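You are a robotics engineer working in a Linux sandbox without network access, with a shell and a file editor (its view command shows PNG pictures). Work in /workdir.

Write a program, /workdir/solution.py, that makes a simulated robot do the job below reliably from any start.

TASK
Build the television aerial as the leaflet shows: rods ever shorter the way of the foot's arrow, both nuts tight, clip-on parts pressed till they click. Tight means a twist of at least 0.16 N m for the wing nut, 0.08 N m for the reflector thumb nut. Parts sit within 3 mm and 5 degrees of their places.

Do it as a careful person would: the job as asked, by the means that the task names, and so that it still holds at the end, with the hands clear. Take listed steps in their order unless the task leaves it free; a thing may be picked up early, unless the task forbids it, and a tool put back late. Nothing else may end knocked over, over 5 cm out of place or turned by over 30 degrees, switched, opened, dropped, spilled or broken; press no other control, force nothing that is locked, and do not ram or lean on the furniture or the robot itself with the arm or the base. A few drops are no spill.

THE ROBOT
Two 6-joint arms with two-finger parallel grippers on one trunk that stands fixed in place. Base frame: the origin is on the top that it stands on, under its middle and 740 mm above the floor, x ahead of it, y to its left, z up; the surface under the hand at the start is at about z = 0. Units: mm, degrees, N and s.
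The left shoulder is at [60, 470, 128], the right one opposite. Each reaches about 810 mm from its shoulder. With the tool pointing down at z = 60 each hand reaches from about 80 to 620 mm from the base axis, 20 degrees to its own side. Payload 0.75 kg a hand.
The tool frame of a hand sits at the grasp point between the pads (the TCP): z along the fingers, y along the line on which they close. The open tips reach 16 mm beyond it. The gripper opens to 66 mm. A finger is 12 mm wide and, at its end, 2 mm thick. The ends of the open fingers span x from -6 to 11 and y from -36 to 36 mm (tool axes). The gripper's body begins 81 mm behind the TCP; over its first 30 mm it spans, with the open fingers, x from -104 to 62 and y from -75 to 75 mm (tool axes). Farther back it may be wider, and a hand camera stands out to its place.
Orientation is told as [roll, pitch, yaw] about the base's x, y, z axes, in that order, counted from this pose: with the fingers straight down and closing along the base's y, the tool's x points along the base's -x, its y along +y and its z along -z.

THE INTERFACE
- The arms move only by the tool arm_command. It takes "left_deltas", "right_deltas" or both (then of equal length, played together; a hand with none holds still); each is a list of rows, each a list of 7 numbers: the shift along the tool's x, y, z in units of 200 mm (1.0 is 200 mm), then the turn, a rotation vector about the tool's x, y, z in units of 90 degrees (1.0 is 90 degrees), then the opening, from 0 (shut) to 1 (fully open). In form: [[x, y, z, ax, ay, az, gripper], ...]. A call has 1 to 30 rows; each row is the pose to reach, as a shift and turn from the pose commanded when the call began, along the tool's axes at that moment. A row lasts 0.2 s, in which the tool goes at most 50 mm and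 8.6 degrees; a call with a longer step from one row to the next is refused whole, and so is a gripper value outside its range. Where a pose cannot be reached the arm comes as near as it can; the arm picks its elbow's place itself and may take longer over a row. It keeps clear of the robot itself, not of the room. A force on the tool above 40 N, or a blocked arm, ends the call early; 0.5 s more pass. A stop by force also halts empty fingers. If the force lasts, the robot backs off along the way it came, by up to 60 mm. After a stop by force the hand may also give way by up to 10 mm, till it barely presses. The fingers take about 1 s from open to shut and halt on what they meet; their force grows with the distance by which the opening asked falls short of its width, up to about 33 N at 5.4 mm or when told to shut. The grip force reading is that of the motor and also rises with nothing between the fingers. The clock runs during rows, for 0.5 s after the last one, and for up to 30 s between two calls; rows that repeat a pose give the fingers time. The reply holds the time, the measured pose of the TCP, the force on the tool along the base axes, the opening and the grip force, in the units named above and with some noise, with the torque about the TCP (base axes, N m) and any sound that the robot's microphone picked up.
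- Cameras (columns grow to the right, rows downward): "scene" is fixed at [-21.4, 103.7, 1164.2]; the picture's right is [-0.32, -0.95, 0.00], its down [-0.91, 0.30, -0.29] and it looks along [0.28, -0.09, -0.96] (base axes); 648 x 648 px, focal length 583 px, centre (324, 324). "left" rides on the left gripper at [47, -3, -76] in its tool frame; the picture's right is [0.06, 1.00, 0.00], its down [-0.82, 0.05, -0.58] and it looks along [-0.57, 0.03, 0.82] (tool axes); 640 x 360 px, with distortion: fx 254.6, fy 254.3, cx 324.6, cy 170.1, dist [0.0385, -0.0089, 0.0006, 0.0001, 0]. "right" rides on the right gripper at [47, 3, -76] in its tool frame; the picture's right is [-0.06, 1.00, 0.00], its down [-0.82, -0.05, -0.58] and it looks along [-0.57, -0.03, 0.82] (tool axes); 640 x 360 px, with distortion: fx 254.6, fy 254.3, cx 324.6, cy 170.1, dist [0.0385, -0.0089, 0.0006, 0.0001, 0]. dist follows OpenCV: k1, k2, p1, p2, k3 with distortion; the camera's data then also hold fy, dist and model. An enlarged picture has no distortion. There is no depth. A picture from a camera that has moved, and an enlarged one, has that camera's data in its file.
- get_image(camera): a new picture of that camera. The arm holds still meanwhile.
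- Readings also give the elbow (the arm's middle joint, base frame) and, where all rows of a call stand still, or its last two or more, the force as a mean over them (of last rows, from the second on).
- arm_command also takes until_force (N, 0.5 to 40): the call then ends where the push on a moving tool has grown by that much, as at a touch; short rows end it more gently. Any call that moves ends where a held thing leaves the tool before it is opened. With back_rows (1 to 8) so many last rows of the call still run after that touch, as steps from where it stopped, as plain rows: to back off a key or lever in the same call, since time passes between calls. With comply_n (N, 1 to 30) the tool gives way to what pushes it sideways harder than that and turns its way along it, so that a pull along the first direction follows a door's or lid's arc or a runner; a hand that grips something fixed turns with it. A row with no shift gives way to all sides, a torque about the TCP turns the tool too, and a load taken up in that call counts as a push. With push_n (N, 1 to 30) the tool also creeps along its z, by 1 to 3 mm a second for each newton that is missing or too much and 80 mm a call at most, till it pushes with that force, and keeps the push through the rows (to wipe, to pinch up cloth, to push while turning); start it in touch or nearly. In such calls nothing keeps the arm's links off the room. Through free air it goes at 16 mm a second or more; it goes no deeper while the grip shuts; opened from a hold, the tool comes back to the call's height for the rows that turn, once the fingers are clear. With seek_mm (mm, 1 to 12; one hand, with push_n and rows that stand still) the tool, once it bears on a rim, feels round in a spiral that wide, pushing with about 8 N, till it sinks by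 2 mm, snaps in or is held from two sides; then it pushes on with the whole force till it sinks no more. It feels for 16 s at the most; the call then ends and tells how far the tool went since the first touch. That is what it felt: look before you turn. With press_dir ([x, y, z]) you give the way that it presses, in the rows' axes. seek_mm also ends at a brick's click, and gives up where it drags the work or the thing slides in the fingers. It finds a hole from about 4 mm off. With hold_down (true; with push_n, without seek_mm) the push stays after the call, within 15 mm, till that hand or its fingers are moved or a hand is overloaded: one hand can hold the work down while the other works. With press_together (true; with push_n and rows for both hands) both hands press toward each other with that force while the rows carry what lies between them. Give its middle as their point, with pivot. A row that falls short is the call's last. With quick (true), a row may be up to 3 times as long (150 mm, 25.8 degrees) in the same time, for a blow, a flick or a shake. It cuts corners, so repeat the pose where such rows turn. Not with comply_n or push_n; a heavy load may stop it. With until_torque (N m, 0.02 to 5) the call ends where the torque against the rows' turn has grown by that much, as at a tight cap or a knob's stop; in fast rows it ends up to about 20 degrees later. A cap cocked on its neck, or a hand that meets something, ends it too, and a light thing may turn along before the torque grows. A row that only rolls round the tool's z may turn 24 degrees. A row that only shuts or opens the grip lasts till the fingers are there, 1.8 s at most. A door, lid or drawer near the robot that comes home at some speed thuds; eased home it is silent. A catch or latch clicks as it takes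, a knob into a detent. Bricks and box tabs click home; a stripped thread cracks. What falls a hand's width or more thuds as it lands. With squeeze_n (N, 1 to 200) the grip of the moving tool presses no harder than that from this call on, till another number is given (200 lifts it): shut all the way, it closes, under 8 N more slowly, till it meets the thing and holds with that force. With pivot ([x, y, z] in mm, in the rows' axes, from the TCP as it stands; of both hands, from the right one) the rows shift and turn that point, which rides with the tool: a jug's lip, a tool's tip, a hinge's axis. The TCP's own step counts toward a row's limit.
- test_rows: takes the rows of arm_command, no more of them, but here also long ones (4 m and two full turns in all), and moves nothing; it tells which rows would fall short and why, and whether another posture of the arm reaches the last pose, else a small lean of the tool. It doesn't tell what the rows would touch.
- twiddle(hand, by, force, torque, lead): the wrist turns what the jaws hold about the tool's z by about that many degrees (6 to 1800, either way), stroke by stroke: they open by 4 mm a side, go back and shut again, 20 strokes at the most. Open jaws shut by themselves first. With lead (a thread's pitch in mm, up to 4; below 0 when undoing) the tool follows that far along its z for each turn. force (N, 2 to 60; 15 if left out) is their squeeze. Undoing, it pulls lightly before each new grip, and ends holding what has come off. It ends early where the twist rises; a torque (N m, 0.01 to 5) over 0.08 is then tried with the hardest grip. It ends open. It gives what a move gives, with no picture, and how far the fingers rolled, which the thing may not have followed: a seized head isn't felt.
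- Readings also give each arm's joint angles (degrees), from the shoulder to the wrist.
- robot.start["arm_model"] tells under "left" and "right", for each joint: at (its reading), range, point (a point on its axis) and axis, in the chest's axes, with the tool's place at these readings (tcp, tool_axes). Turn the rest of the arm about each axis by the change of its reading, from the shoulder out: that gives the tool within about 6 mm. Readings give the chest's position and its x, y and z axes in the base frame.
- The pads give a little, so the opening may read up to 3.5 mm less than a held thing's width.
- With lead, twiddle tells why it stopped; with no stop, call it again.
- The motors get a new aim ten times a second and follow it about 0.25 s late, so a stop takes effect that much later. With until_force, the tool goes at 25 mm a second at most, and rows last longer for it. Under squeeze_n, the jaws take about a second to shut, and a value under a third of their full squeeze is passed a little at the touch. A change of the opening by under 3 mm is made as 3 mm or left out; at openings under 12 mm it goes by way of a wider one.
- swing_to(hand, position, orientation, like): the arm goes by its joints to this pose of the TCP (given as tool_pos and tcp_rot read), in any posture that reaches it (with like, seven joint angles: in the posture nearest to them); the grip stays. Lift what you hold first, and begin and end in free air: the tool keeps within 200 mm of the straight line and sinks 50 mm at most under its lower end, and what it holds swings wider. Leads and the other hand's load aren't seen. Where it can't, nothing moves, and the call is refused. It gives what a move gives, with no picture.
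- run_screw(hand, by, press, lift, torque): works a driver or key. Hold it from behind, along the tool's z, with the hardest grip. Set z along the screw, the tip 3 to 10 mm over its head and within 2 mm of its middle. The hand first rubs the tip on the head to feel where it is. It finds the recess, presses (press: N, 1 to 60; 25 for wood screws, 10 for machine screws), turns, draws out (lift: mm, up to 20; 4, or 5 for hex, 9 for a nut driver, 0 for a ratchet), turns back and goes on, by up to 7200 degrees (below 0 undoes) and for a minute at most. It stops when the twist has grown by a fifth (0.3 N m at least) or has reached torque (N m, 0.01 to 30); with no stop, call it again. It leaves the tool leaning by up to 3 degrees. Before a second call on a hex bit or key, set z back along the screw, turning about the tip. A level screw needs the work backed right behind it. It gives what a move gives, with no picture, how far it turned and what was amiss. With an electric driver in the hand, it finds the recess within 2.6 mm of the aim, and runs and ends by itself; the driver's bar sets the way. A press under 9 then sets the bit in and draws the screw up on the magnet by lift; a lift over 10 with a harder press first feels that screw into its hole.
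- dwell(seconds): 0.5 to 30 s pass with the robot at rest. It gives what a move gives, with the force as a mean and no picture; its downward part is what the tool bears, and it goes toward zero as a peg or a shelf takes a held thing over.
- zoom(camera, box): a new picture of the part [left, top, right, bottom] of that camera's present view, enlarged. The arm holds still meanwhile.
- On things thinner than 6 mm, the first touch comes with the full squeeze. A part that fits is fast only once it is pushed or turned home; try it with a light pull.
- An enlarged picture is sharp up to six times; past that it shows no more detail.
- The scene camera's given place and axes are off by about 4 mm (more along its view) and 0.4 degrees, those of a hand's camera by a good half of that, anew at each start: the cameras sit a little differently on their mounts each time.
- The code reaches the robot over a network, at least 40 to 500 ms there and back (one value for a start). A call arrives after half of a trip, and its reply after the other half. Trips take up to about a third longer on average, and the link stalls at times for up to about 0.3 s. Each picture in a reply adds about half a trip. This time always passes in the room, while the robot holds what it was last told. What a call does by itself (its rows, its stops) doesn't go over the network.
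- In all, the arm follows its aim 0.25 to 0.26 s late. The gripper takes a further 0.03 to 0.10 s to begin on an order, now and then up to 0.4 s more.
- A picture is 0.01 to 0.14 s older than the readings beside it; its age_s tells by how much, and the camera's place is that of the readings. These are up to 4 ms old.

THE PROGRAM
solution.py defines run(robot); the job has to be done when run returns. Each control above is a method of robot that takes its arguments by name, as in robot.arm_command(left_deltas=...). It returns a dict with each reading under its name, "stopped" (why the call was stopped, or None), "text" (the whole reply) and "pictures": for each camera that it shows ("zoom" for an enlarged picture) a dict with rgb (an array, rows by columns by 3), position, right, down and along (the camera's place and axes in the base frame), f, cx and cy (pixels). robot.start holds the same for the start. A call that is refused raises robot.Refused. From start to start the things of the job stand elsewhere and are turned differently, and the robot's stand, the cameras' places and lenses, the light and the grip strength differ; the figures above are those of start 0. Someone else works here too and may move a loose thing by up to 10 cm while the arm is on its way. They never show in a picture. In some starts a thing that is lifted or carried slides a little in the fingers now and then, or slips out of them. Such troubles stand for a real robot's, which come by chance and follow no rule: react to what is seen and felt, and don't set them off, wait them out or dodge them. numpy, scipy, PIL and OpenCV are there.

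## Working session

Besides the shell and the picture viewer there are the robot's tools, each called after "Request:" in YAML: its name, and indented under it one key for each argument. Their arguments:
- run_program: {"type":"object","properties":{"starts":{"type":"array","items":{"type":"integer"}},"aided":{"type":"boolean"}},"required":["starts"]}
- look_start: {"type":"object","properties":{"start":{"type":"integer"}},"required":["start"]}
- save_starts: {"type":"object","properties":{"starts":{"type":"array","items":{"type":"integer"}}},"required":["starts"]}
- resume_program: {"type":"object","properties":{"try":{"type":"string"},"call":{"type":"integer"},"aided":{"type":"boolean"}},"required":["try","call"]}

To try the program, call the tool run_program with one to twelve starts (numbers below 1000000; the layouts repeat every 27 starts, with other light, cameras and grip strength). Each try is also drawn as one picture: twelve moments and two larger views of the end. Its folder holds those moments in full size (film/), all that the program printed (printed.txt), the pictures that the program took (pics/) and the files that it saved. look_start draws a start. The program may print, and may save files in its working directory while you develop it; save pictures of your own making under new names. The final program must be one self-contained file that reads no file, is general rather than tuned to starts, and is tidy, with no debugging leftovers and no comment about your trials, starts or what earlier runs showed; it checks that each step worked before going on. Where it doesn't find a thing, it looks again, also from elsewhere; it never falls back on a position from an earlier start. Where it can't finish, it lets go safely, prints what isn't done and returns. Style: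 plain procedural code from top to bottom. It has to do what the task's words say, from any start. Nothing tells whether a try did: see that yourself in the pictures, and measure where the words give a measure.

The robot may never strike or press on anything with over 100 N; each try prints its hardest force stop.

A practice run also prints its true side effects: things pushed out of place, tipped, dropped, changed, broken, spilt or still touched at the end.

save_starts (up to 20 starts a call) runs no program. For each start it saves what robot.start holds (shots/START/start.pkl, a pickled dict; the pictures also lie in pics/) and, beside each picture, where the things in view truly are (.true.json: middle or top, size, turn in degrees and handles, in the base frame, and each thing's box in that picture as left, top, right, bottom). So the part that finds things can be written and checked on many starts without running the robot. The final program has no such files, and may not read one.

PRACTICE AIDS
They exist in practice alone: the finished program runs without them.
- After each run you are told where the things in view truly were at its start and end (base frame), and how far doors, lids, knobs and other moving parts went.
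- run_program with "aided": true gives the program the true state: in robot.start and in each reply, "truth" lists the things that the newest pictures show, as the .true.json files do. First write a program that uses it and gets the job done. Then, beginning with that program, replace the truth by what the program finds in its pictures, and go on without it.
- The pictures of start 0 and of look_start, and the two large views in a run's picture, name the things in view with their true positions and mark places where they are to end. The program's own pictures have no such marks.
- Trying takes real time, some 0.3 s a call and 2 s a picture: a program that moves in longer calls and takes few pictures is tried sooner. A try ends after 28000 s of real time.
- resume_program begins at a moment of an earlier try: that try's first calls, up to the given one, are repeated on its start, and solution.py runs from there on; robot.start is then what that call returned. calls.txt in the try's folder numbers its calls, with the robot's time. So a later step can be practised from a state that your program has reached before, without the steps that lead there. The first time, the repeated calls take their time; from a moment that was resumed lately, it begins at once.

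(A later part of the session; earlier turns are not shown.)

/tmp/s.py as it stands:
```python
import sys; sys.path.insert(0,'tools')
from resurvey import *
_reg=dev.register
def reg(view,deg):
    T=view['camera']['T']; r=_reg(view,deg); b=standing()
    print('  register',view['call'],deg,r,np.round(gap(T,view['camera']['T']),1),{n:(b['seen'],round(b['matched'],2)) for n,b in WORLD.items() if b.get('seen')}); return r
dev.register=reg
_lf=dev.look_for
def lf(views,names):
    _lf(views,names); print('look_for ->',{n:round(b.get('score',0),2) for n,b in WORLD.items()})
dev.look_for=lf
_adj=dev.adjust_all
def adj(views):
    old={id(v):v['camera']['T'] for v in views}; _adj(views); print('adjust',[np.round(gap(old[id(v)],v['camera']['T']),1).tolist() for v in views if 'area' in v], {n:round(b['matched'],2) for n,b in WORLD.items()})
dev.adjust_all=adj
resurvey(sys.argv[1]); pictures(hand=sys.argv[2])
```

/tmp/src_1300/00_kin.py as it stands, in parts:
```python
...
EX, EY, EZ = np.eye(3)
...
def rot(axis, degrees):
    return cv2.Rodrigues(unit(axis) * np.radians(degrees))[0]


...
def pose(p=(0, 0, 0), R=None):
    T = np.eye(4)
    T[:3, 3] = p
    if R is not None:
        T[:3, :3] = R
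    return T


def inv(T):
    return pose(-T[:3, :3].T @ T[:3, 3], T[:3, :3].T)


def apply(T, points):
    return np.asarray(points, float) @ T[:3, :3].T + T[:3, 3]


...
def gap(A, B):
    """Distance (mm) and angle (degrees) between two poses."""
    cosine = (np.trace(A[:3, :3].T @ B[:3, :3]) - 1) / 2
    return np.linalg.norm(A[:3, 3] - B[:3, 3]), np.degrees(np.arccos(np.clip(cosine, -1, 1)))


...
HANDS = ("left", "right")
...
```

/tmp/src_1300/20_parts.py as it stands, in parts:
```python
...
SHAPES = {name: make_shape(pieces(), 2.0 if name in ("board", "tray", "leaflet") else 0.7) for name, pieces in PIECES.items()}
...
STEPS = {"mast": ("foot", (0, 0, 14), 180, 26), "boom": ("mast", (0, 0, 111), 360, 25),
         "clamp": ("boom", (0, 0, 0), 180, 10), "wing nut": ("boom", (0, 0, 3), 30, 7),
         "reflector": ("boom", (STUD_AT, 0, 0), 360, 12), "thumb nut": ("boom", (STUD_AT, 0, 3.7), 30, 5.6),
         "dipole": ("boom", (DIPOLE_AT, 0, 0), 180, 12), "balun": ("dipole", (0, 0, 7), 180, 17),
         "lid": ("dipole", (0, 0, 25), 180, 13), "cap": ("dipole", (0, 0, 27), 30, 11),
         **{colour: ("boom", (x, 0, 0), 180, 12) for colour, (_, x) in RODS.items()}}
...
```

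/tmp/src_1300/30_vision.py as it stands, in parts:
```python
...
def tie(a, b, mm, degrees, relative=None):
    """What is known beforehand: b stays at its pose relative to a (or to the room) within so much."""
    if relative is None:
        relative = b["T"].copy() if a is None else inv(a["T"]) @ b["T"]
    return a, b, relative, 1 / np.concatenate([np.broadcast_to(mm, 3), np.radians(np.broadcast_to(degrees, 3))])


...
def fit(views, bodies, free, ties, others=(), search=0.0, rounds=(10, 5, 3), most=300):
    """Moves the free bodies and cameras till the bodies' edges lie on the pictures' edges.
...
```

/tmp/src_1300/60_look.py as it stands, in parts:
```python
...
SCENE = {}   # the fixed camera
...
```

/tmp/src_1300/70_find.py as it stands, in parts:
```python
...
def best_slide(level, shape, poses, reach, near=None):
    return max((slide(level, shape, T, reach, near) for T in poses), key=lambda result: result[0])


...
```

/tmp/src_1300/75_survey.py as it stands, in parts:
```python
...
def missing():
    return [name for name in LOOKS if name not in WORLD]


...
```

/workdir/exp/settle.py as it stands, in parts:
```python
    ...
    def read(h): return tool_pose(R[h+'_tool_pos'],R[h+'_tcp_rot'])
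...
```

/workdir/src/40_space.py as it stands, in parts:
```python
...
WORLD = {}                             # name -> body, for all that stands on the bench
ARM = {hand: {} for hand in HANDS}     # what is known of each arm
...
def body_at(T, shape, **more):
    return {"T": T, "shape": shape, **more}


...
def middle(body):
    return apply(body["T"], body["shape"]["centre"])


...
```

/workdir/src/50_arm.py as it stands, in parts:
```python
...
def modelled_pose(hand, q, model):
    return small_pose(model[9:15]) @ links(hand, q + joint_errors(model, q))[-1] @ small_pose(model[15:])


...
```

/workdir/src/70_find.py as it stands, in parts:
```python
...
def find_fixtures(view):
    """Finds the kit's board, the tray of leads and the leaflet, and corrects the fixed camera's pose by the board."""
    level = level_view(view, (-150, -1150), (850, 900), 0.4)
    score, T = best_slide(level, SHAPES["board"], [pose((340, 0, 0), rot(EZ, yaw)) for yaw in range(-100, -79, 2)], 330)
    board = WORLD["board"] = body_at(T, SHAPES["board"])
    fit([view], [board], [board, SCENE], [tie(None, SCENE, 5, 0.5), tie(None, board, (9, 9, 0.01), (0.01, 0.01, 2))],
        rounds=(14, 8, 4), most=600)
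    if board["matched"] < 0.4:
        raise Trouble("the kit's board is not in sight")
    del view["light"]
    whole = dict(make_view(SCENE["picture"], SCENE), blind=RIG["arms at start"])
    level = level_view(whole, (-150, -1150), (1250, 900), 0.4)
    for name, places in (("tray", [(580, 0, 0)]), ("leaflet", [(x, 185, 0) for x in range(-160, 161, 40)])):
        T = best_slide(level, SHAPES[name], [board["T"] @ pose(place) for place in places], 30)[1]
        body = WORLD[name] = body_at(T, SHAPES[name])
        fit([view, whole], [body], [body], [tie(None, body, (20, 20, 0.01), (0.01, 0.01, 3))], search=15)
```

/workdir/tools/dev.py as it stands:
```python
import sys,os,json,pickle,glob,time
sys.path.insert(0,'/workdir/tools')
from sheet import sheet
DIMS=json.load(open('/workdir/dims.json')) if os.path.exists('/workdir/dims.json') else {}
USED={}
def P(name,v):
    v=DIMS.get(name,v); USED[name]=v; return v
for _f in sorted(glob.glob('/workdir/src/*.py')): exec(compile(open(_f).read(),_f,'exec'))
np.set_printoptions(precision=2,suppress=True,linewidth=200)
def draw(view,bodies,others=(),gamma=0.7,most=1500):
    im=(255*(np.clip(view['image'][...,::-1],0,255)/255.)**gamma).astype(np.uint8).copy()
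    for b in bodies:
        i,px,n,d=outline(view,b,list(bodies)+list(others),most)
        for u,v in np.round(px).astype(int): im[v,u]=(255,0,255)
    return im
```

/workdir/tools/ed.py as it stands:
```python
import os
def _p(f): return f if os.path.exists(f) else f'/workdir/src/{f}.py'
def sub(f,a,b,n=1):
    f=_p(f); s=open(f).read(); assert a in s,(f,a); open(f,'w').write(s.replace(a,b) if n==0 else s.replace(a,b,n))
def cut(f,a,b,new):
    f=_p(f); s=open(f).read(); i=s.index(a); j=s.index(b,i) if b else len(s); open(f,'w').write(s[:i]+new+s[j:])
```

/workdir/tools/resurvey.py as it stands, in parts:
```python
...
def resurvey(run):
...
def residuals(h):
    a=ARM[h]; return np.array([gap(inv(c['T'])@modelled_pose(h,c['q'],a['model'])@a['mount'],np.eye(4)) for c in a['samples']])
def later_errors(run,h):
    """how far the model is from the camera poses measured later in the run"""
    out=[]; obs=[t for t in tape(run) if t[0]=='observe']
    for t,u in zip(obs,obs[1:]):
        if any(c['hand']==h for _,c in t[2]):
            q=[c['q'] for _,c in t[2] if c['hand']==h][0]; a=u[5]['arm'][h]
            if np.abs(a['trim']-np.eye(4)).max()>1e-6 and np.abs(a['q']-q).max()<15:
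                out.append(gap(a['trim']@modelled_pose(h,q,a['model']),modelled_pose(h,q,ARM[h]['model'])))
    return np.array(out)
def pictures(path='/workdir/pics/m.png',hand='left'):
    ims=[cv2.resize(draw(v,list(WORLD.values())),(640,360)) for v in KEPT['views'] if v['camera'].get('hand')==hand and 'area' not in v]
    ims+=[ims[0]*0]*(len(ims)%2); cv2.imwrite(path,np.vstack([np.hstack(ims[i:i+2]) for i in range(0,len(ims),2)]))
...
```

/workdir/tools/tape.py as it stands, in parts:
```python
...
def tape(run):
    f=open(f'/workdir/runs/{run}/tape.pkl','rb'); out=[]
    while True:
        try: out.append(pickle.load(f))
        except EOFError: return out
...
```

```bash
cd /workdir; cp -r src /tmp/src_1530; python - <<'E'
import sys; sys.path.insert(0,'tools')
from ed import *
sub('70_find','''    score, T = best_slide(level, SHAPES["board"], [pose((340, 0, 0), rot(EZ, yaw)) for yaw in range(-100, -79, 2)], 330)
    board = WORLD["board"] = body_at(T, SHAPES["board"])
    fit([view], [board], [board, SCENE], [tie(None, SCENE, 5, 0.5), tie(None, board, (9, 9, 0.01), (0.01, 0.01, 2))],
        rounds=(14, 8, 4), most=600)
    if board["matched"] < 0.4:
''','''    T = best_slide(level, SHAPES["board"], [pose((340, 0, 0), rot(EZ, yaw)) for yaw in range(-100, -79, 2)], 330)[1]
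    given, results = SCENE["T"], []
    for along in range(-168, 169, 8):   # its long edges do not tell where its ends are
        SCENE["T"], board = given, body_at(T @ pose(along * EX), SHAPES["board"])
        fit([view], [board], [board, SCENE], [tie(None, SCENE, 5, 0.5), tie(None, board, (9, 9, 0.01), (0.01, 0.01, 2))],
            rounds=(14, 8, 4, 3), most=600)
        results.append((board["support"] - 0.03 * np.tanh(abs(along) / 8), board, SCENE["T"]))
    _, board, SCENE["T"] = max(results, key=lambda result: result[0])
    WORLD["board"] = board
    if board["matched"] < 0.4:
''')
sub('70_find','("tray", [(580, 0, 0)])','("tray", [(584, 0, 0)])')
E
R=$(ls -d runs/04[346]*/ | cut -d/ -f2 | grep -v 044_start42); echo $R | xargs -n 17 -P 2 python tools/resurvey.py > /tmp/rs1.txt 2>&1; cat /tmp/rs1.txt | cut -c1-170
```

```text
043_start1 missing [] differs {} 27s
    left res [[0.7, 0.9, 0.4, 1.2, 0.3], [0.1, 0.2, 0.1, 0.1, 0.1]] later p50/90 [[1.2, 2.1], [0.2, 0.4]] tool [ 0.6 -0.7 -0.4]
    right res [[0.4, 0.5, 0.9, 0.5, 0.4], [0.1, 0.1, 0.1, 0.0, 0.1]] later p50/90 [[1.1, 2.0], [0.3, 0.5]] tool [ 0.3  0.2 -1. ]
044_start43 missing ['mast', 'balun', 'wing nut', 'cap'] differs {'reflector': 11.0} 35s
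    left res [[0.9, 0.6, 8.8, 13.6, 2.9], [0.3, 0.1, 1.1, 1.9, 0.6]] later p50/90 [[4.3, 5.7], [0.5, 0.9]] tool [-1.9  0.5 -1. ]
    right res [[0.8, 1.1, 0.9, 1.1, 1.1], [0.2, 0.3, 0.1, 0.1, 0.2]] later p50/90 [[1.8, 3.2], [0.4, 0.6]] tool [ 0.8  0.1 -2.3]
043_start14 missing [] differs {} 29s
    left res [[0.6, 0.6, 0.6, 0.8, 0.5], [0.1, 0.1, 0.1, 0.2, 0.1]] later p50/90 [[1.2, 1.9], [0.3, 0.6]] tool [ 0.6 -0.1 -0.7]
    right res [[0.5, 0.5, 0.9, 2.3, 1.5], [0.1, 0.1, 0.1, 0.2, 0.2]] later p50/90 [[1.9, 3.1], [0.3, 0.5]] tool [0.6 0.4 0.2]
044_start54 missing [] differs {} 30s
    left res [[0.9, 0.7, 0.6, 1.5, 0.1], [0.2, 0.1, 0.2, 0.2, 0.1]] later p50/90 [[1.2, 2.1], [0.2, 0.5]] tool [ 0.8 -0.7  0.7]
    right res [[0.7, 2.3, 1.7, 0.3, 0.9], [0.2, 0.5, 0.4, 0.0, 0.2]] later p50/90 [[1.9, 3.2], [0.3, 0.6]] tool [0.9 0.8 0.7]
043_start16 missing [] differs {} 31s
    left res [[2.6, 1.2, 0.8, 0.7, 6.1], [0.5, 0.2, 0.1, 0.0, 1.7]] later p50/90 [[3.2, 5.6], [0.8, 1.0]] tool [-0.8 -1.6 -2.6]
    right res [[1.0, 4.4, 2.5, 1.8, 0.9], [0.2, 1.2, 0.4, 0.2, 0.2]] later p50/90 [[4.0, 5.5], [0.7, 0.9]] tool [ 1.3 -0.  -3. ]
044_start58 missing [] differs {} 33s
    left res [[0.6, 0.6, 0.6, 0.7, 0.5], [0.1, 0.2, 0.1, 0.2, 0.1]] later p50/90 [[1.2, 2.0], [0.2, 0.4]] tool [ 0.9 -0.  -0.9]
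    right res [[0.5, 1.7, 1.7, 0.8, 0.9], [0.2, 0.3, 0.1, 0.1, 0.2]] later p50/90 [[1.5, 2.7], [0.4, 0.6]] tool [ 0.4 -0.1 -1.4]
043_start18 missing ['wing nut'] differs {} 28s
    left res [[0.3, 0.7, 0.5, 0.4, 0.8], [0.0, 0.1, 0.0, 0.0, 0.1]] later p50/90 [[1.5, 3.0], [0.3, 0.5]] tool [ 0.2 -0.4 -0.4]
    right res [[0.6, 0.2, 0.5, 0.3, 0.7], [0.1, 0.1, 0.1, 0.1, 0.1]] later p50/90 [[1.8, 2.7], [0.2, 0.4]] tool [-0.1  0.4  0.5]
044_start60 missing [] differs {'tray': 13.0} 26s
    left res [[0.4, 0.8, 0.7, 1.3, 1.1], [0.1, 0.2, 0.1, 0.3, 0.3]] later p50/90 [[1.5, 3.0], [0.3, 0.5]] tool [ 0.4  0.2 -0.8]
    right res [[0.6, 0.5, 0.5, 1.3, 0.4], [0.1, 0.1, 0.1, 0.2, 0.1]] later p50/90 [[1.1, 2.1], [0.2, 0.5]] tool [ 0.6  0.2 -0.8]
043_start19 missing [] differs {'board': 54.0} 28s
    left res [[0.5, 0.5, 0.2, 2.0, 0.2], [0.1, 0.0, 0.1, 0.2, 0.0]] later p50/90 [[5.6, 6.5], [0.3, 0.5]] tool [ 1.  -0.3  0. ]
    right res [[0.3, 0.9, 0.5, 0.8, 1.8], [0.2, 0.1, 0.1, 0.1, 0.3]] later p50/90 [[4.8, 5.9], [0.4, 0.7]] tool [ 0.4  0.3 -1.6]
044_start67 missing ['clamp'] differs {'leaflet': 10.0} 29s
    left res [[1.5, 0.8, 4.0, 1.8, 2.3], [0.3, 0.1, 0.7, 0.4, 0.2]] later p50/90 [[2.4, 3.8], [0.6, 0.9]] tool [ 1.  -0.1  0.2]
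    right res [[0.8, 0.9, 0.9, 2.4, 2.1], [0.1, 0.2, 0.1, 0.4, 0.4]] later p50/90 [[3.4, 4.2], [0.3, 0.4]] tool [ 0.2 -1.  -0.9]
043_start2 missing [] differs {'tray': 27.0} 32s
    left res [[0.4, 1.1, 0.8, 1.5, 1.2], [0.2, 0.2, 0.1, 0.2, 0.2]] later p50/90 [[1.3, 2.4], [0.3, 0.5]] tool [ 0.4 -0.4 -0.9]
    right res [[1.2, 1.9, 1.5, 0.8, 1.2], [0.1, 0.5, 0.2, 0.1, 0.3]] later p50/90 [[2.2, 4.2], [0.4, 0.7]] tool [ 0.8 -0.8  0.2]
044_start71 missing [] differs {'clamp': 464.0} 30s
    left res [[1.1, 1.8, 1.0, 0.2, 1.5], [0.2, 0.1, 0.3, 0.1, 0.2]] later p50/90 [[2.5, 4.5], [0.3, 0.6]] tool [0.5 0.  0.7]
    right res [[0.4, 1.7, 1.9, 1.0, 1.7], [0.1, 0.2, 0.3, 0.3, 0.3]] later p50/90 [[2.7, 4.2], [0.4, 0.6]] tool [ 0.5  1.7 -2.4]
043_start27 missing [] differs {} 26s
    left res [[0.6, 0.3, 0.7, 0.6, 0.6], [0.1, 0.1, 0.3, 0.1, 0.1]] later p50/90 [[1.2, 2.2], [0.2, 0.6]] tool [ 0.7 -0.3 -1.2]
    right res [[0.5, 2.0, 1.5, 0.8, 1.1], [0.2, 0.3, 0.1, 0.1, 0.2]] later p50/90 [[2.9, 3.8], [0.7, 1.0]] tool [ 0.5  0.9 -0. ]
046_start28 missing [] differs {} 26s
    left res [[0.8, 0.8, 0.3, 1.2, 0.4], [0.2, 0.2, 0.1, 0.1, 0.1]] later p50/90 [[1.4, 2.5], [0.3, 0.5]] tool [ 0.3 -0.3 -0.8]
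    right res [[0.6, 0.5, 1.4, 0.4, 1.9], [0.1, 0.1, 0.2, 0.1, 0.4]] later p50/90 [[1.7, 3.0], [0.3, 0.5]] tool [ 0.5 -0.1 -1.3]
043_start31 missing [] differs {} 26s
    left res [[0.6, 0.4, 0.6, 1.0, 0.9], [0.1, 0.1, 0.1, 0.1, 0.2]] later p50/90 [[1.6, 3.1], [0.3, 0.5]] tool [ 0.  -0.6 -1.1]
    right res [[0.9, 1.2, 0.3, 2.4, 0.9], [0.1, 0.5, 0.2, 0.3, 0.1]] later p50/90 [[2.0, 2.3], [0.3, 0.5]] tool [ 0.4  0.  -0.3]
046_start29 missing [] differs {} 25s
    left res [[0.6, 0.7, 1.6, 1.9, 1.5], [0.1, 0.2, 0.3, 0.2, 0.2]] later p50/90 [[1.7, 3.0], [0.3, 0.5]] tool [ 0.9 -0.1 -1.1]
    right res [[1.0, 1.8, 1.4, 0.7, 1.5], [0.2, 0.5, 0.2, 0.1, 0.3]] later p50/90 [[2.5, 4.6], [0.4, 0.5]] tool [ 0.5 -0.6 -0.1]
043_start33 missing [] differs {'tray': 28.0} 28s
    left res [[0.3, 0.8, 0.6, 0.5, 1.3], [0.1, 0.1, 0.1, 0.2, 0.2]] later p50/90 [[1.9, 3.4], [0.4, 0.8]] tool [ 0.3 -0.   0.5]
    right res [[0.6, 0.5, 0.6, 1.3, 1.5], [0.2, 0.1, 0.1, 0.1, 0.1]] later p50/90 [[2.0, 3.2], [0.3, 0.6]] tool [ 0.5  0.1 -0.1]
046_start34 missing [] differs {} 26s
    left res [[0.3, 0.8, 0.7, 2.3, 1.2], [0.1, 0.1, 0.1, 0.4, 0.4]] later p50/90 [[4.2, 6.2], [0.4, 0.6]] tool [ 0.3 -0.5 -0.5]
    right res [[0.7, 0.9, 0.5, 1.0, 1.4], [0.2, 0.2, 0.1, 0.1, 0.3]] later p50/90 [[3.1, 4.5], [0.5, 0.7]] tool [0.6 0.2 0. ]
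043_start40 missing [] differs {} 30s
    left res [[0.1, 0.6, 0.6, 0.4, 0.4], [0.1, 0.1, 0.1, 0.0, 0.1]] later p50/90 [[1.7, 2.6], [0.3, 0.5]] tool [ 0.5 -0.2 -0.7]
    right res [[0.5, 1.9, 1.2, 0.4, 0.9], [0.2, 0.3, 0.2, 0.1, 0.1]] later p50/90 [[2.3, 3.2], [0.5, 0.7]] tool [ 0.4  0.4 -0.2]
046_start35 missing [] differs {} 26s
    left res [[0.3, 0.3, 0.5, 0.3, 0.3], [0.1, 0.0, 0.1, 0.1, 0.1]] later p50/90 [[1.3, 2.4], [0.2, 0.4]] tool [ 0.4 -0.6 -0.4]
    right res [[0.4, 0.3, 2.1, 1.2, 0.5], [0.1, 0.0, 0.4, 0.2, 0.1]] later p50/90 [[1.2, 2.0], [0.2, 0.6]] tool [ 0.6 -0.  -1.9]
046_start37 missing [] differs {} 24s
    left res [[0.6, 1.4, 0.6, 1.1, 1.1], [0.1, 0.2, 0.1, 0.2, 0.1]] later p50/90 [[1.3, 2.5], [0.3, 0.4]] tool [ 0.7 -0.9 -2.3]
    right res [[0.5, 1.0, 0.5, 0.8, 1.1], [0.1, 0.2, 0.1, 0.1, 0.2]] later p50/90 [[1.1, 2.0], [0.2, 0.4]] tool [ 0.5  0.2 -0.2]
043_start44 missing ['wing nut'] differs {'clamp': 604.0} 32s
    left res [[0.4, 0.2, 0.9, 0.6, 1.5], [0.1, 0.1, 0.2, 0.2, 0.2]] later p50/90 [[1.8, 3.0], [0.3, 1.0]] tool [ 0.4 -0.2 -1.9]
    right res [[0.5, 3.7, 1.7, 1.5, 0.4], [0.1, 0.8, 0.3, 0.1, 0.1]] later p50/90 [[2.1, 3.2], [0.4, 0.5]] tool [ 0.4  0.2 -1.4]
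046_start39 missing [] differs {} 31s
    left res [[0.6, 1.6, 1.4, 1.1, 1.0], [0.1, 0.1, 0.3, 0.1, 0.2]] later p50/90 [[2.9, 5.5], [0.5, 0.8]] tool [-0.   0.  -0.9]
    right res [[0.5, 1.2, 0.6, 0.4, 1.0], [0.2, 0.2, 0.1, 0.1, 0.1]] later p50/90 [[3.5, 4.6], [0.3, 0.6]] tool [ 0.6  0.4 -0.4]
043_start7 missing [] differs {} 26s
    left res [[0.3, 0.3, 0.6, 2.3, 1.1], [0.1, 0.1, 0.0, 0.4, 0.2]] later p50/90 [[1.3, 2.6], [0.2, 0.4]] tool [ 0.6 -0.1  0.1]
    right res [[0.7, 0.4, 1.0, 0.3, 0.1], [0.2, 0.1, 0.2, 0.0, 0.1]] later p50/90 [[1.0, 1.9], [0.2, 0.5]] tool [ 0.7  0.  -1.3]
046_start41 missing [] differs {} 27s
    left res [[0.2, 0.5, 0.5, 2.4, 0.5], [0.1, 0.2, 0.2, 0.6, 0.2]] later p50/90 [[1.3, 3.0], [0.2, 0.4]] tool [ 0.6  0.1 -0.1]
    right res [[0.3, 0.4, 1.3, 4.9, 1.0], [0.0, 0.2, 0.2, 1.2, 0.2]] later p50/90 [[2.3, 3.4], [0.3, 0.6]] tool [0.6 0.7 0. ]
044_start30 missing ['clamp'] differs {'leaflet': 6.0} 35s
    left res [[0.6, 0.6, 3.0, 0.9, 0.4], [0.2, 0.2, 0.7, 0.2, 0.2]] later p50/90 [[1.6, 3.1], [0.3, 0.7]] tool [ 0.8  0.4 -0.8]
    right res [[0.6, 0.8, 1.2, 0.1, 1.8], [0.1, 0.2, 0.1, 0.1, 0.3]] later p50/90 [[1.3, 2.3], [0.2, 0.4]] tool [ 0.6 -0.6 -0.1]
046_start45 missing ['wing nut'] differs {} 30s
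    left res [[0.1, 0.7, 0.4, 0.4, 0.4], [0.0, 0.2, 0.1, 0.1, 0.1]] later p50/90 [[2.1, 3.2], [0.3, 0.6]] tool [ 0.6 -0.1 -1.2]
    right res [[0.4, 0.2, 0.4, 0.8, 0.4], [0.1, 0.0, 0.1, 0.1, 0.1]] later p50/90 [[1.6, 2.6], [0.3, 0.4]] tool [ 0.3  1.  -1.6]
044_start32 missing [] differs {} 28s
    left res [[0.4, 0.3, 0.4, 1.2, 0.9], [0.1, 0.1, 0.0, 0.3, 0.2]] later p50/90 [[1.2, 2.8], [0.2, 0.5]] tool [ 0.4 -0.4 -0.3]
    right res [[0.8, 1.8, 0.6, 1.9, 0.9], [0.3, 0.4, 0.1, 0.2, 0.1]] later p50/90 [[1.2, 2.0], [0.3, 0.6]] tool [ 0.4  0.2 -1.2]
046_start46 missing [] differs {'clamp': 413.0} 32s
    left res [[0.4, 0.9, 0.8, 0.7, 2.0], [0.0, 0.1, 0.2, 0.1, 0.2]] later p50/90 [[1.5, 2.3], [0.2, 0.4]] tool [ 0.7 -0.9 -0.6]
    right res [[1.7, 4.3, 0.5, 0.8, 1.4], [0.2, 1.0, 0.2, 0.2, 0.2]] later p50/90 [[2.3, 3.9], [0.3, 0.6]] tool [ 1.  -0.4 -1.1]
044_start36 missing [] differs {'board': 9.0, 'tray': 9.0, 'leaflet': 8.0, 'foot': 9.0, 'dipole': 10.0, 'reflector': 10.0, 'lid': 10.0, 'boom': 9.0, 'mast': 10.0, 'red': 
    left res [[0.4, 0.9, 0.3, 0.4, 0.9], [0.1, 0.2, 0.1, 0.1, 0.2]] later p50/90 [[9.3, 10.6], [0.4, 0.8]] tool [ 0.2  0.  -0.6]
    right res [[0.1, 0.3, 0.5, 0.8, 0.4], [0.0, 0.0, 0.2, 0.1, 0.0]] later p50/90 [[9.0, 10.2], [0.3, 0.6]] tool [ 0.4  0.  -0.6]
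Traceback (most recent call last):
  File "/workdir/tools/resurvey.py", line 64, in <module>
    try: t,ck=resurvey(run)
              ~~~~~~~~^^^^^
  File "/workdir/tools/resurvey.py", line 30, in resurvey
    ck=pickle.load(open(f'/workdir/runs/{run}/ck_survey.pkl','rb'))
                   ~~~~^^^^^^^^^^^^^^^^^^^^^^^^^^^^^^^^^^^^^^^^^^^
FileNotFoundError: [Errno 2] No such file or directory: '/workdir/runs/044_start37/ck_survey.pkl'
046_start59 missing ['reflector', 'cap'] differs {'board': 15.0, 'tray': 9.0, 'foot': 11.0, 'boom': 10.0, 'red': 9.0, 'orange': 8.0, 'yellow': 8.0, 'green': 9.0, 'blue': 
    left res [[2.1, 1.4, 2.8, 0.6], [0.2, 0.3, 0.4, 0.2]] later p50/90 [[9.3, 12.8], [0.9, 1.4]] tool [ 1.1 -0.3 -0.3]
    right res [[1.1, 3.1, 1.3, 1.2, 1.1], [0.1, 0.4, 0.3, 0.1, 0.1]] later p50/90 [[8.0, 11.6], [0.7, 1.3]] tool [ 0.7  0.6 -2.3]
046_start98 missing [] differs {'tray': 25.0} 35s
    left res [[0.8, 0.7, 1.2, 0.4, 0.9], [0.1, 0.2, 0.3, 0.1, 0.1]] later p50/90 [[2.9, 4.7], [0.7, 1.1]] tool [ 1.1 -0.3  0.9]
    right res [[0.3, 0.6, 0.5, 2.2, 0.9], [0.1, 0.2, 0.1, 0.2, 0.1]] later p50/90 [[2.1, 4.3], [0.5, 0.9]] tool [ 1.1  0.2 -3.3]
046_start63 missing [] differs {'clamp': 649.0} 26s
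    left res [[0.5, 1.2, 0.3, 0.5, 1.1], [0.1, 0.3, 0.1, 0.1, 0.3]] later p50/90 [[1.7, 3.1], [0.3, 0.7]] tool [ 0.5 -0.1 -1. ]
    right res [[0.2, 0.2, 1.0, 0.9, 0.6], [0.1, 0.0, 0.2, 0.2, 0.1]] later p50/90 [[1.4, 2.3], [0.3, 0.6]] tool [ 0.3 -0.6 -0.1]
```

```bash
cd /workdir; sed -i "s/round(b\['matched'\],2)/round(float(b['matched']),2)/g; s/round(b.get('score',0),2)/round(float(b.get('score',0)),2)/" /tmp/s.py; python /tmp/s.py 044_start38 left | cut -c1-330; cp pics/m.png /tmp/m38.png; python /tmp/s.py 044_start43 left | cut -c1-330; python -c "
import cv2,numpy as np
a,b=cv2.imread('/tmp/m38.png'),cv2.imread('pics/m.png'); b[720:,640:]=a[720:,:640]; cv2.imwrite('pics/m.png',b)"
```

```text
look_for -> {'board': 0.0, 'tray': 0.0, 'leaflet': 0.0, 'foot': 1.27, 'dipole': 1.28, 'reflector': 1.15, 'lid': 1.24, 'boom': 1.14, 'red': 1.2, 'orange': 1.23, 'yellow': 1.18, 'green': 1.17, 'blue': 1.17, 'white': 1.29, 'balun': 1.16, 'clamp': 1.14, 'wing nut': 1.23, 'thumb nut': 1.26, 'cap': 1.16}
  register 15 8 True [6.  2.3] {'board': (69, 0.3), 'leaflet': (80, 0.28), 'foot': (24, 0.0), 'dipole': (80, 0.31), 'reflector': (80, 0.39), 'lid': (49, 0.08), 'balun': (80, 0.53), 'cap': (80, 0.34)}
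  register 19 8 True [1.2 0.5] {'board': (80, 0.17), 'leaflet': (79, 0.43), 'dipole': (71, 0.32), 'reflector': (80, 0.36), 'lid': (31, 0.19), 'balun': (80, 0.3), 'cap': (80, 0.86)}
  register 24 2 True [1.7 0.3] {'board': (72, 0.89), 'tray': (80, 0.7), 'foot': (80, 0.61), 'lid': (31, 0.35), 'boom': (80, 0.84), 'red': (80, 0.97), 'orange': (80, 0.91), 'yellow': (80, 0.95), 'green': (80, 0.93), 'blue': (80, 0.97), 'white': (8, 0.75), 'balun': (80, 0.89), 'thumb nut': (80, 0.56)}
  register 28 2 True [2.2 0.5] {'board': (80, 0.7), 'dipole': (80, 0.88), 'reflector': (59, 0.9), 'lid': (63, 0.98), 'boom': (80, 0.95)}
  register 32 2 True [10.2  2.2] {'board': (80, 0.69), 'reflector': (80, 0.99)}
  register 39 8 True [6.3 3.1] {'board': (73, 0.37), 'tray': (41, 1.0), 'leaflet': (59, 0.27), 'foot': (80, 0.11), 'red': (80, 0.4), 'orange': (80, 0.31), 'yellow': (45, 0.64), 'green': (80, 0.39), 'blue': (80, 0.4), 'white': (80, 0.53), 'thumb nut': (80, 0.47)}
  register 43 8 True [3.4 0.2] {'board': (80, 0.29), 'tray': (80, 0.38), 'leaflet': (62, 0.6), 'red': (80, 0.34), 'orange': (80, 0.66), 'yellow': (80, 0.42), 'green': (80, 0.57), 'blue': (80, 0.38), 'wing nut': (51, 0.45), 'thumb nut': (80, 0.17)}
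  register 47 2 True [5.7 0.2] {'board': (80, 0.68), 'foot': (80, 0.84), 'dipole': (80, 0.82), 'reflector': (80, 0.7), 'lid': (80, 0.85), 'boom': (80, 1.0), 'balun': (80, 0.8), 'cap': (58, 0.81)}
  register 51 2 True [0.6 0.3] {'board': (40, 0.47), 'leaflet': (54, 0.72), 'foot': (80, 0.65), 'red': (57, 0.65), 'orange': (36, 0.92), 'green': (60, 0.67), 'blue': (36, 0.47), 'white': (80, 0.59)}
  register 55 2 True [0.4 0.1] {'board': (61, 0.77), 'tray': (80, 1.0), 'leaflet': (39, 1.0), 'foot': (80, 0.88), 'boom': (71, 0.92), 'red': (80, 0.85), 'yellow': (80, 0.82), 'green': (50, 0.98), 'blue': (80, 0.85), 'white': (80, 0.89), 'thumb nut': (80, 0.88)}
adjust [[2.5, 0.1], [0.6, 0.1], [1.4, 0.3], [2.1, 0.4], [1.2, 0.2], [6.0, 1.2], [0.8, 0.1], [0.6, 0.1], [0.6, 0.1], [0.7, 0.1], [0.6, 0.1]] {'board': 0.77, 'tray': 0.91, 'leaflet': 0.81, 'foot': 0.84, 'dipole': 0.86, 'reflector': 0.9, 'lid': 0.96, 'boom': 0.96, 'red': 0.93, 'orange': 0.95, 'yellow': 0.93, 'green': 0.93, 'blue': 
look_for -> {'board': 0.0, 'tray': 0.0, 'leaflet': 0.0, 'foot': 1.27, 'dipole': 1.28, 'reflector': 1.15, 'lid': 1.24, 'boom': 1.14, 'red': 1.2, 'orange': 1.23, 'yellow': 1.18, 'green': 1.17, 'blue': 1.17, 'white': 1.29, 'balun': 1.16, 'clamp': 1.14, 'wing nut': 1.23, 'thumb nut': 1.26, 'cap': 1.16, 'mast': 1.0}
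adjust [[0.4, 0.0], [0.2, 0.0], [0.3, 0.0], [0.3, 0.0], [0.4, 0.1], [4.0, 0.7], [0.0, 0.0], [0.1, 0.0], [0.4, 0.1], [0.3, 0.1], [0.1, 0.0]] {'board': 0.79, 'tray': 0.91, 'leaflet': 0.84, 'foot': 0.84, 'dipole': 0.86, 'reflector': 0.89, 'lid': 0.96, 'boom': 0.96, 'red': 0.93, 'orange': 0.95, 'yellow': 0.93, 'green': 0.93, 'blue':
look_for -> {'board': 0.0, 'tray': 0.0, 'leaflet': 0.0, 'foot': 1.24, 'boom': 1.16, 'red': 1.14, 'orange': 1.18, 'yellow': 1.15, 'green': 1.17, 'blue': 1.13, 'white': 1.17, 'clamp': 1.12, 'thumb nut': 1.2}
  register 16 8 True [2.9 1.5] {'board': (68, 0.4), 'tray': (63, 0.49), 'leaflet': (80, 0.3), 'foot': (80, 0.38), 'boom': (49, 0.18), 'red': (80, 0.69), 'orange': (80, 0.38), 'yellow': (80, 0.69), 'green': (80, 0.53), 'blue': (80, 0.72), 'white': (80, 0.36)}
  register 20 8 True [0.5 0.1] {'board': (31, 0.42), 'foot': (80, 0.34), 'boom': (80, 0.24), 'clamp': (80, 0.44)}
  register 24 2 True [6.8 0.7] {'board': (74, 0.66), 'leaflet': (80, 0.59), 'foot': (80, 0.68)}
  register 28 2 False [9.8 1.2] {'board': (80, 0.6)}
  register 28 4 True [5.5 1.1] {'board': (80, 0.66)}
  register 32 2 True [4.5 1.1] {'board': (80, 0.72), 'foot': (24, 0.46), 'boom': (60, 0.73)}
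  register 39 8 True [4.5 6.3] {'board': (54, 0.56), 'tray': (80, 0.14), 'leaflet': (80, 0.34), 'foot': (14, 0.57), 'boom': (80, 0.17), 'red': (80, 0.84), 'orange': (80, 0.88), 'yellow': (80, 0.15), 'green': (80, 0.81), 'blue': (80, 0.72), 'white': (80, 0.57)}
  register 43 8 True [0.6 0.5] {'board': (75, 0.27), 'tray': (80, 0.2), 'red': (80, 0.33), 'yellow': (80, 0.39), 'green': (80, 0.34), 'blue': (80, 0.23), 'white': (80, 0.7), 'clamp': (80, 0.17)}
  register 47 2 True [3.3 0.3] {'board': (80, 0.84), 'leaflet': (80, 0.56), 'foot': (80, 0.88), 'boom': (80, 0.74), 'orange': (60, 0.87), 'green': (18, 0.89)}
  register 51 2 True [2.1 0.4] {'board': (80, 0.71), 'tray': (80, 0.71), 'boom': (80, 0.93), 'red': (80, 0.91), 'yellow': (80, 0.86), 'green': (47, 0.89), 'blue': (80, 0.9), 'white': (20, 1.0), 'clamp': (80, 0.84), 'thumb nut': (80, 0.96)}
  register 55 2 True [3.3 0.3] {'board': (55, 0.71), 'leaflet': (61, 0.31), 'foot': (62, 0.6), 'boom': (80, 0.64), 'red': (80, 0.79), 'orange': (80, 0.95), 'green': (80, 0.86), 'blue': (41, 0.71), 'white': (80, 0.88)}
adjust [[9.6, 0.5], [1.6, 0.2], [2.1, 0.4], [7.2, 1.4], [10.1, 1.9], [3.6, 0.5], [2.5, 0.4], [3.4, 0.7], [0.8, 0.2], [0.6, 0.1], [0.8, 0.1]] {'board': 0.79, 'tray': 0.55, 'leaflet': 0.41, 'foot': 0.78, 'boom': 0.87, 'red': 0.92, 'orange': 0.93, 'yellow': 0.89, 'green': 0.92, 'blue': 0.91, 'white': 0.87, 'clamp': 0.81, 'thumb nut
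look_for -> {'board': 0.0, 'tray': 0.0, 'leaflet': 0.0, 'foot': 1.24, 'boom': 1.16, 'red': 1.14, 'orange': 1.18, 'yellow': 1.15, 'green': 1.17, 'blue': 1.13, 'white': 1.17, 'clamp': 1.12, 'thumb nut': 1.2, 'dipole': 1.25, 'reflector': 1.2, 'lid': 0.99}
adjust [[3.5, 0.2], [0.5, 0.0], [0.5, 0.1], [3.3, 0.5], [1.0, 0.2], [2.3, 0.4], [1.3, 0.2], [2.1, 0.4], [0.4, 0.1], [1.6, 0.3], [0.6, 0.1]] {'board': 0.81, 'tray': 0.68, 'leaflet': 0.43, 'foot': 0.78, 'boom': 0.87, 'red': 0.91, 'orange': 0.93, 'yellow': 0.89, 'green': 0.92, 'blue': 0.9, 'white': 0.87, 'clamp': 0.79, 'thumb nut':
```

View /workdir/pics/m.png

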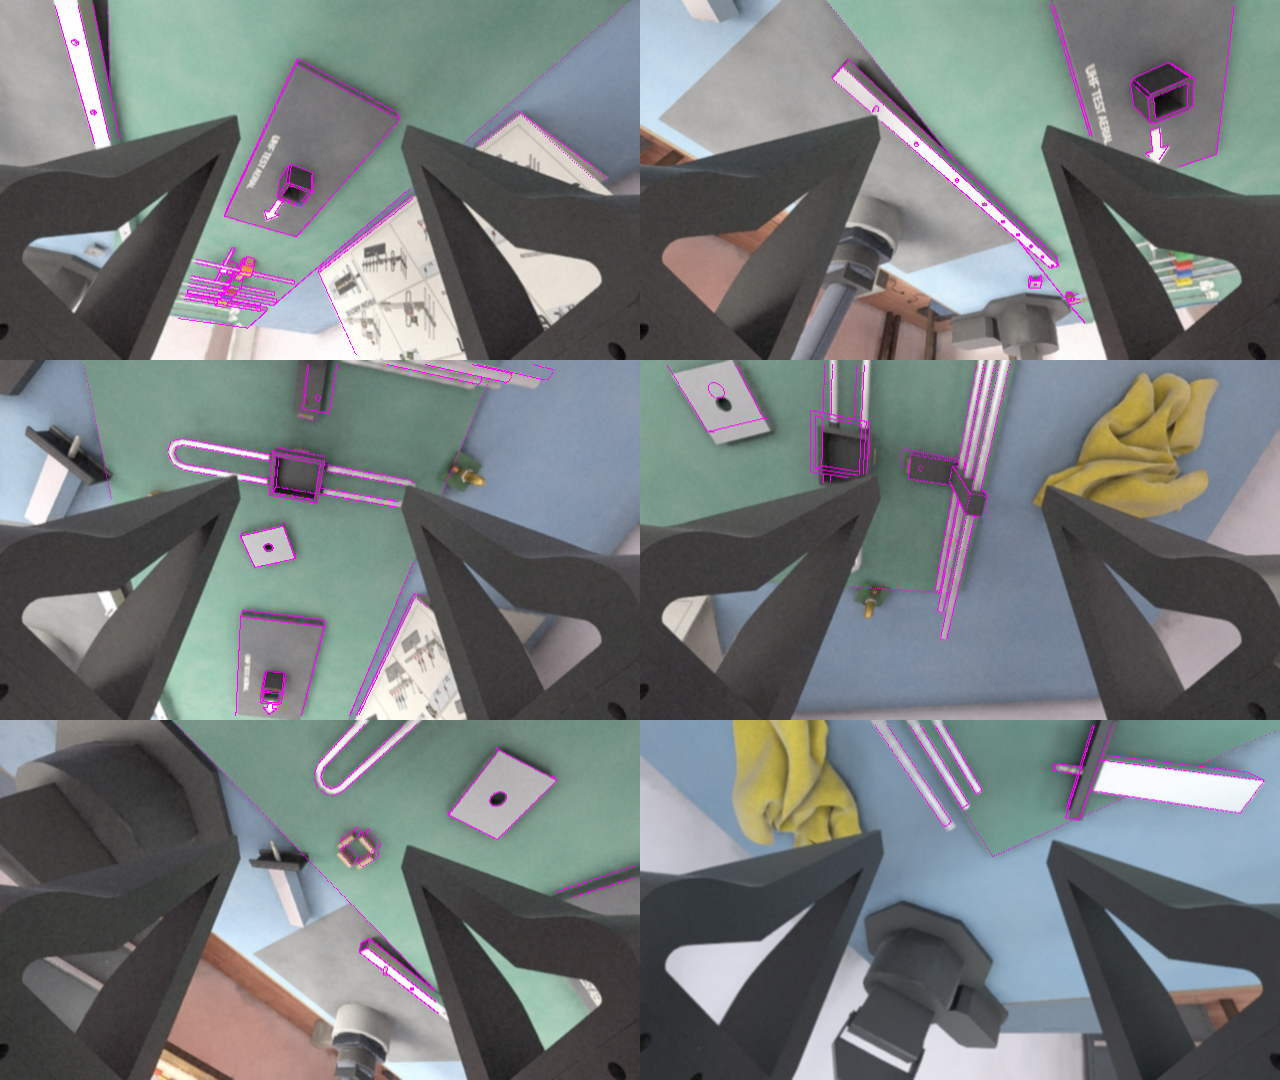

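```bash
cd /workdir; python - <<'E'
import re
s=open('tools/resurvey.py').read()
a=s.index('def later_errors'); b=s.index('def pictures')
s=s[:a]+'''def later_errors(run):
    """how far the model is from the tool poses measured later in the run, up to a common shift and yaw"""
    out=[]; obs=[t for t in tape(run) if t[0]=='observe']
    for t,u in zip(obs,obs[1:]):
        for h in {c['hand'] for _,c in t[2]}:
            q=[c['q'] for _,c in t[2] if c['hand']==h][0]; a=u[5]['arm'][h]
            if np.abs(a['trim']-np.eye(4)).max()>1e-6 and np.abs(a['q']-q).max()<15:
                out.append((h,a['trim']@modelled_pose(h,q,a['model'])@a['mount'],modelled_pose(h,q,ARM[h]['model'])@ARM[h]['mount']))
    A,B=(np.array([o[k][:3,3] for o in out]) for k in (1,2))
    G=lambda x: pose([x[0],x[1],0],rot(EZ,x[2]))
    x=least_squares(lambda x:(apply(G(x),B)-A).ravel(),np.zeros(3),loss='soft_l1').x
    return {h:np.array([gap(o[1],G(x)@o[2]) for o in out if o[0]==h]) for h in HANDS}
'''+s[b:]
a=s.index("        far={n")
s=s[:a]+'''        g=ck['world']['foot']['T']@inv(WORLD['foot']['T'])
        far={n:round(float(np.linalg.norm(apply(g,middle(b))-apply(ck['world'][n]['T'],b['shape']['centre'])))) for n,b in WORLD.items() if n in ck['world'] and n in STEPS}
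        e=later_errors(run)
        print(run,*('%s n%d res %4.1f later %.1f %.1f/%.2f |'%(h[0],len(ARM[h]['samples']),residuals(h)[:,0].max(),*np.percentile(e[h][:,0],[50,90]),np.percentile(e[h][:,1],90)) for h in HANDS),'missing',*missing(),{n:d for n,d in far.items() if d>7} or '',flush=True)
'''
open('tools/resurvey.py','w').write(s)
E
cat > /tmp/R.txt <<'E'
044_start43 044_start38 043_start16 046_start59 044_start67 046_start41 046_start46 043_start44 044_start30 044_start71 046_start63 046_start98 043_start14 044_start36 043_start19 046_start34 043_start2 046_start29
E
cat /tmp/R.txt | xargs -n 9 -P 2 python tools/resurvey.py 2>&1 | sort | cut -c1-200 > /tmp/rs1.txt; cat /tmp/rs1.txt
```

```text
043_start14 l n5 res  0.8 later 1.1 2.1/0.58 | r n5 res  2.3 later 1.8 3.0/0.55 | missing 
043_start16 l n5 res  6.1 later 3.0 5.1/0.83 | r n5 res  4.4 later 2.0 2.8/0.63 | missing {'lid': 462, 'boom': 409, 'mast': 717, 'red': 722, 'orange': 512, 'yellow': 862, 'green': 651, 'blue': 792, 'w
043_start19 l n5 res  2.0 later 1.4 2.6/0.48 | r n5 res  1.8 later 1.2 2.2/0.63 | missing 
043_start2 l n5 res  1.5 later 1.5 3.3/0.57 | r n5 res  1.9 later 1.9 4.0/0.71 | missing 
043_start44 l n5 res  1.5 later 1.9 3.0/0.99 | r n5 res  3.7 later 1.8 2.4/0.53 | missing wing nut {'clamp': 605}
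044_start30 l n5 res  3.0 later 1.6 3.1/0.62 | r n5 res  1.8 later 1.2 2.3/0.43 | missing clamp 
044_start36 l n5 res  0.9 later 1.6 3.1/0.73 | r n5 res  0.8 later 1.1 1.9/0.55 | missing 
044_start38 l n5 res 17.6 later 2.9 3.8/0.90 | r n5 res  0.7 later 1.7 2.9/0.55 | missing 
044_start43 l n5 res 13.6 later 4.6 5.8/0.87 | r n5 res  1.1 later 1.6 3.0/0.62 | missing mast balun wing nut cap {'reflector': 11}
044_start67 l n5 res  4.0 later 1.9 3.0/0.87 | r n5 res  2.4 later 2.3 3.4/0.43 | missing clamp 
044_start71 l n5 res  1.8 later 1.7 3.0/0.55 | r n5 res  1.9 later 2.0 3.7/0.66 | missing {'clamp': 464}
046_start29 l n5 res  1.9 later 1.4 3.0/0.45 | r n5 res  1.8 later 1.9 3.2/0.50 | missing 
046_start34 l n5 res  2.3 later 1.3 2.4/0.43 | r n5 res  1.4 later 1.2 1.9/0.53 | missing 
046_start41 l n5 res  2.4 later 1.5 2.1/0.36 | r n5 res  4.9 later 1.3 2.2/0.54 | missing 
046_start46 l n5 res  2.0 later 1.3 2.7/0.44 | r n5 res  4.3 later 1.8 3.4/0.56 | missing {'clamp': 413}
046_start59 l n4 res  2.8 later 4.8 11.4/1.48 | r n5 res  3.1 later 3.7 5.9/1.33 | missing reflector cap {'dipole': 10, 'mast': 16, 'thumb nut': 8}
046_start63 l n5 res  1.2 later 1.4 3.4/0.66 | r n5 res  1.0 later 1.2 2.3/0.57 | missing {'clamp': 650}
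046_start98 l n5 res  1.2 later 1.7 3.0/0.79 | r n5 res  2.2 later 1.8 4.0/0.90 | missing 
```

```bash
cd /workdir; grep -n "def foot_pieces" -A14 src/20_parts.py; grep -n '"foot"' src/*.py | cut -c1-170; cat > /tmp/s3.py <<'E'
import sys; sys.path.insert(0,'tools')
from resurvey import *
_j=dev.judge
def j(views,name,T,known):
    b=_j(views,name,T,known)
    if name=='foot': print('  foot',b['T'][:3,3],np.degrees(np.arctan2(b['T'][1,0],b['T'][0,0])).round(),{k:round(float(b[k]),3) for k in('edges','colour','shown','seen')})
    return b
dev.judge=j
t,ck=resurvey(sys.argv[1]); pictures()
for T in (ck['world']['foot']['T'],WORLD['foot']['T']): print(T[:3,3],np.degrees(np.arctan2(T[1,0],T[0,0])))
E
python /tmp/s3.py 043_start16
```

```text
28:def foot_pieces():
29-    top, outer, inner = P('foot_t', 10.0), P('sock_o', 30.6), P('sock_i', 22.6)
30-    arrow = [(P('ar0', 50.0), -4), (P('ar1', 80.0), -4), (P('ar1', 80.0), -P('ar2', 11.0)), (P('ar3', 100.0), 0),
31-             (P('ar1', 80.0), P('ar2', 11.0)), (P('ar1', 80.0), 4), (P('ar0', 50.0), 4)]
32-    across = P('sock_c', 26.6)
33-    return [block(240, 110, (0, top), "dark"), mark([(x, y, top) for x, y in arrow], EZ)] + mirrored(
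34-        lambda s: [block(sorted((s * inner / 2, s * outer / 2)), across, (top, 40), "black"),
35-                   block(across, sorted((s * inner / 2, s * outer / 2)), (top, 40), "black")])
36-
37-
38-def mast_pieces():
39-    low, seat, rim = P('mast_low', 92.0), P('mast_seat', 96.0), P('mast_rim', 102.0)
40-    width, inner = P('mast_w', 21.6), P('mast_in', 15.6)
41-    return [block(20, 20, (0, low), "metal"), block(64, width, (low, seat), "black"),
42-            post(0, seat, 119, P('bolt_d', 4.6), "metal", sides=12), post(0, 119, 121, 4, "metal", sides=12)] + mirrored(
src/20_parts.py:143:PIECES = {"board": board_pieces, "tray": tray_pieces, "leaflet": leaflet_pieces, "foot": foot_pieces, "mast": mast_pieces,
src/20_parts.py:152:STEPS = {"mast": ("foot", (0, 0, 14), 180, 26), "boom": ("mast", (0, 0, 111), 360, 25),
src/70_find.py:21:LOOKS = {"foot": ("black", (0, 0, 30), [(rot(EZ, yaw), 90) for yaw in (0, 90, 180, 270)]),
src/70_find.py:105:    for name in ("board", "tray", "foot"):
src/70_find.py:202:    strength[paint(level, [WORLD[n] for n in ("tray", "foot") if n in WORLD and n != name]) > 0] *= 0.4
src/75_survey.py:25:    if "foot" in names and "foot" in WORLD:
src/75_survey.py:26:        T = WORLD["foot"]["T"]
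src/75_survey.py:27:        WORLD["foot"]["T"] = pose([*T[:2, 3], 8], frame(T[:3, 3], T[:3, 1], EZ)[:3, :3])
src/75_survey.py:85:        flat = {"board": (0.01, 0.01), "tray": (3, 1), "leaflet": (5, 1), "foot": (3, 1)}.get(name)
src/80_plan.py:5:FITTED = ["foot"]   # what has been built so far; each of its parts knows its "seat" on the one under it
src/85_measure.py:25:        elif name == "foot":
src/85_measure.py:170:    parts, foot, results = [WORLD[name] for name in FITTED], WORLD["foot"], []
src/90_job.py:67:    WORLD["foot"]["group"] = "aerial"
  foot [362.52  31.53   9.88] -90.0 {'edges': 0.669, 'colour': 0.954, 'shown': 1.0, 'seen': 1500.0}
  foot [364.51  32.63  11.87] 91.0 {'edges': 0.557, 'colour': 0.945, 'shown': 1.0, 'seen': 1500.0}
[365.68  34.78   8.  ] 89.93422236553756
[364.54  32.34   8.  ] -89.60993352860837
```

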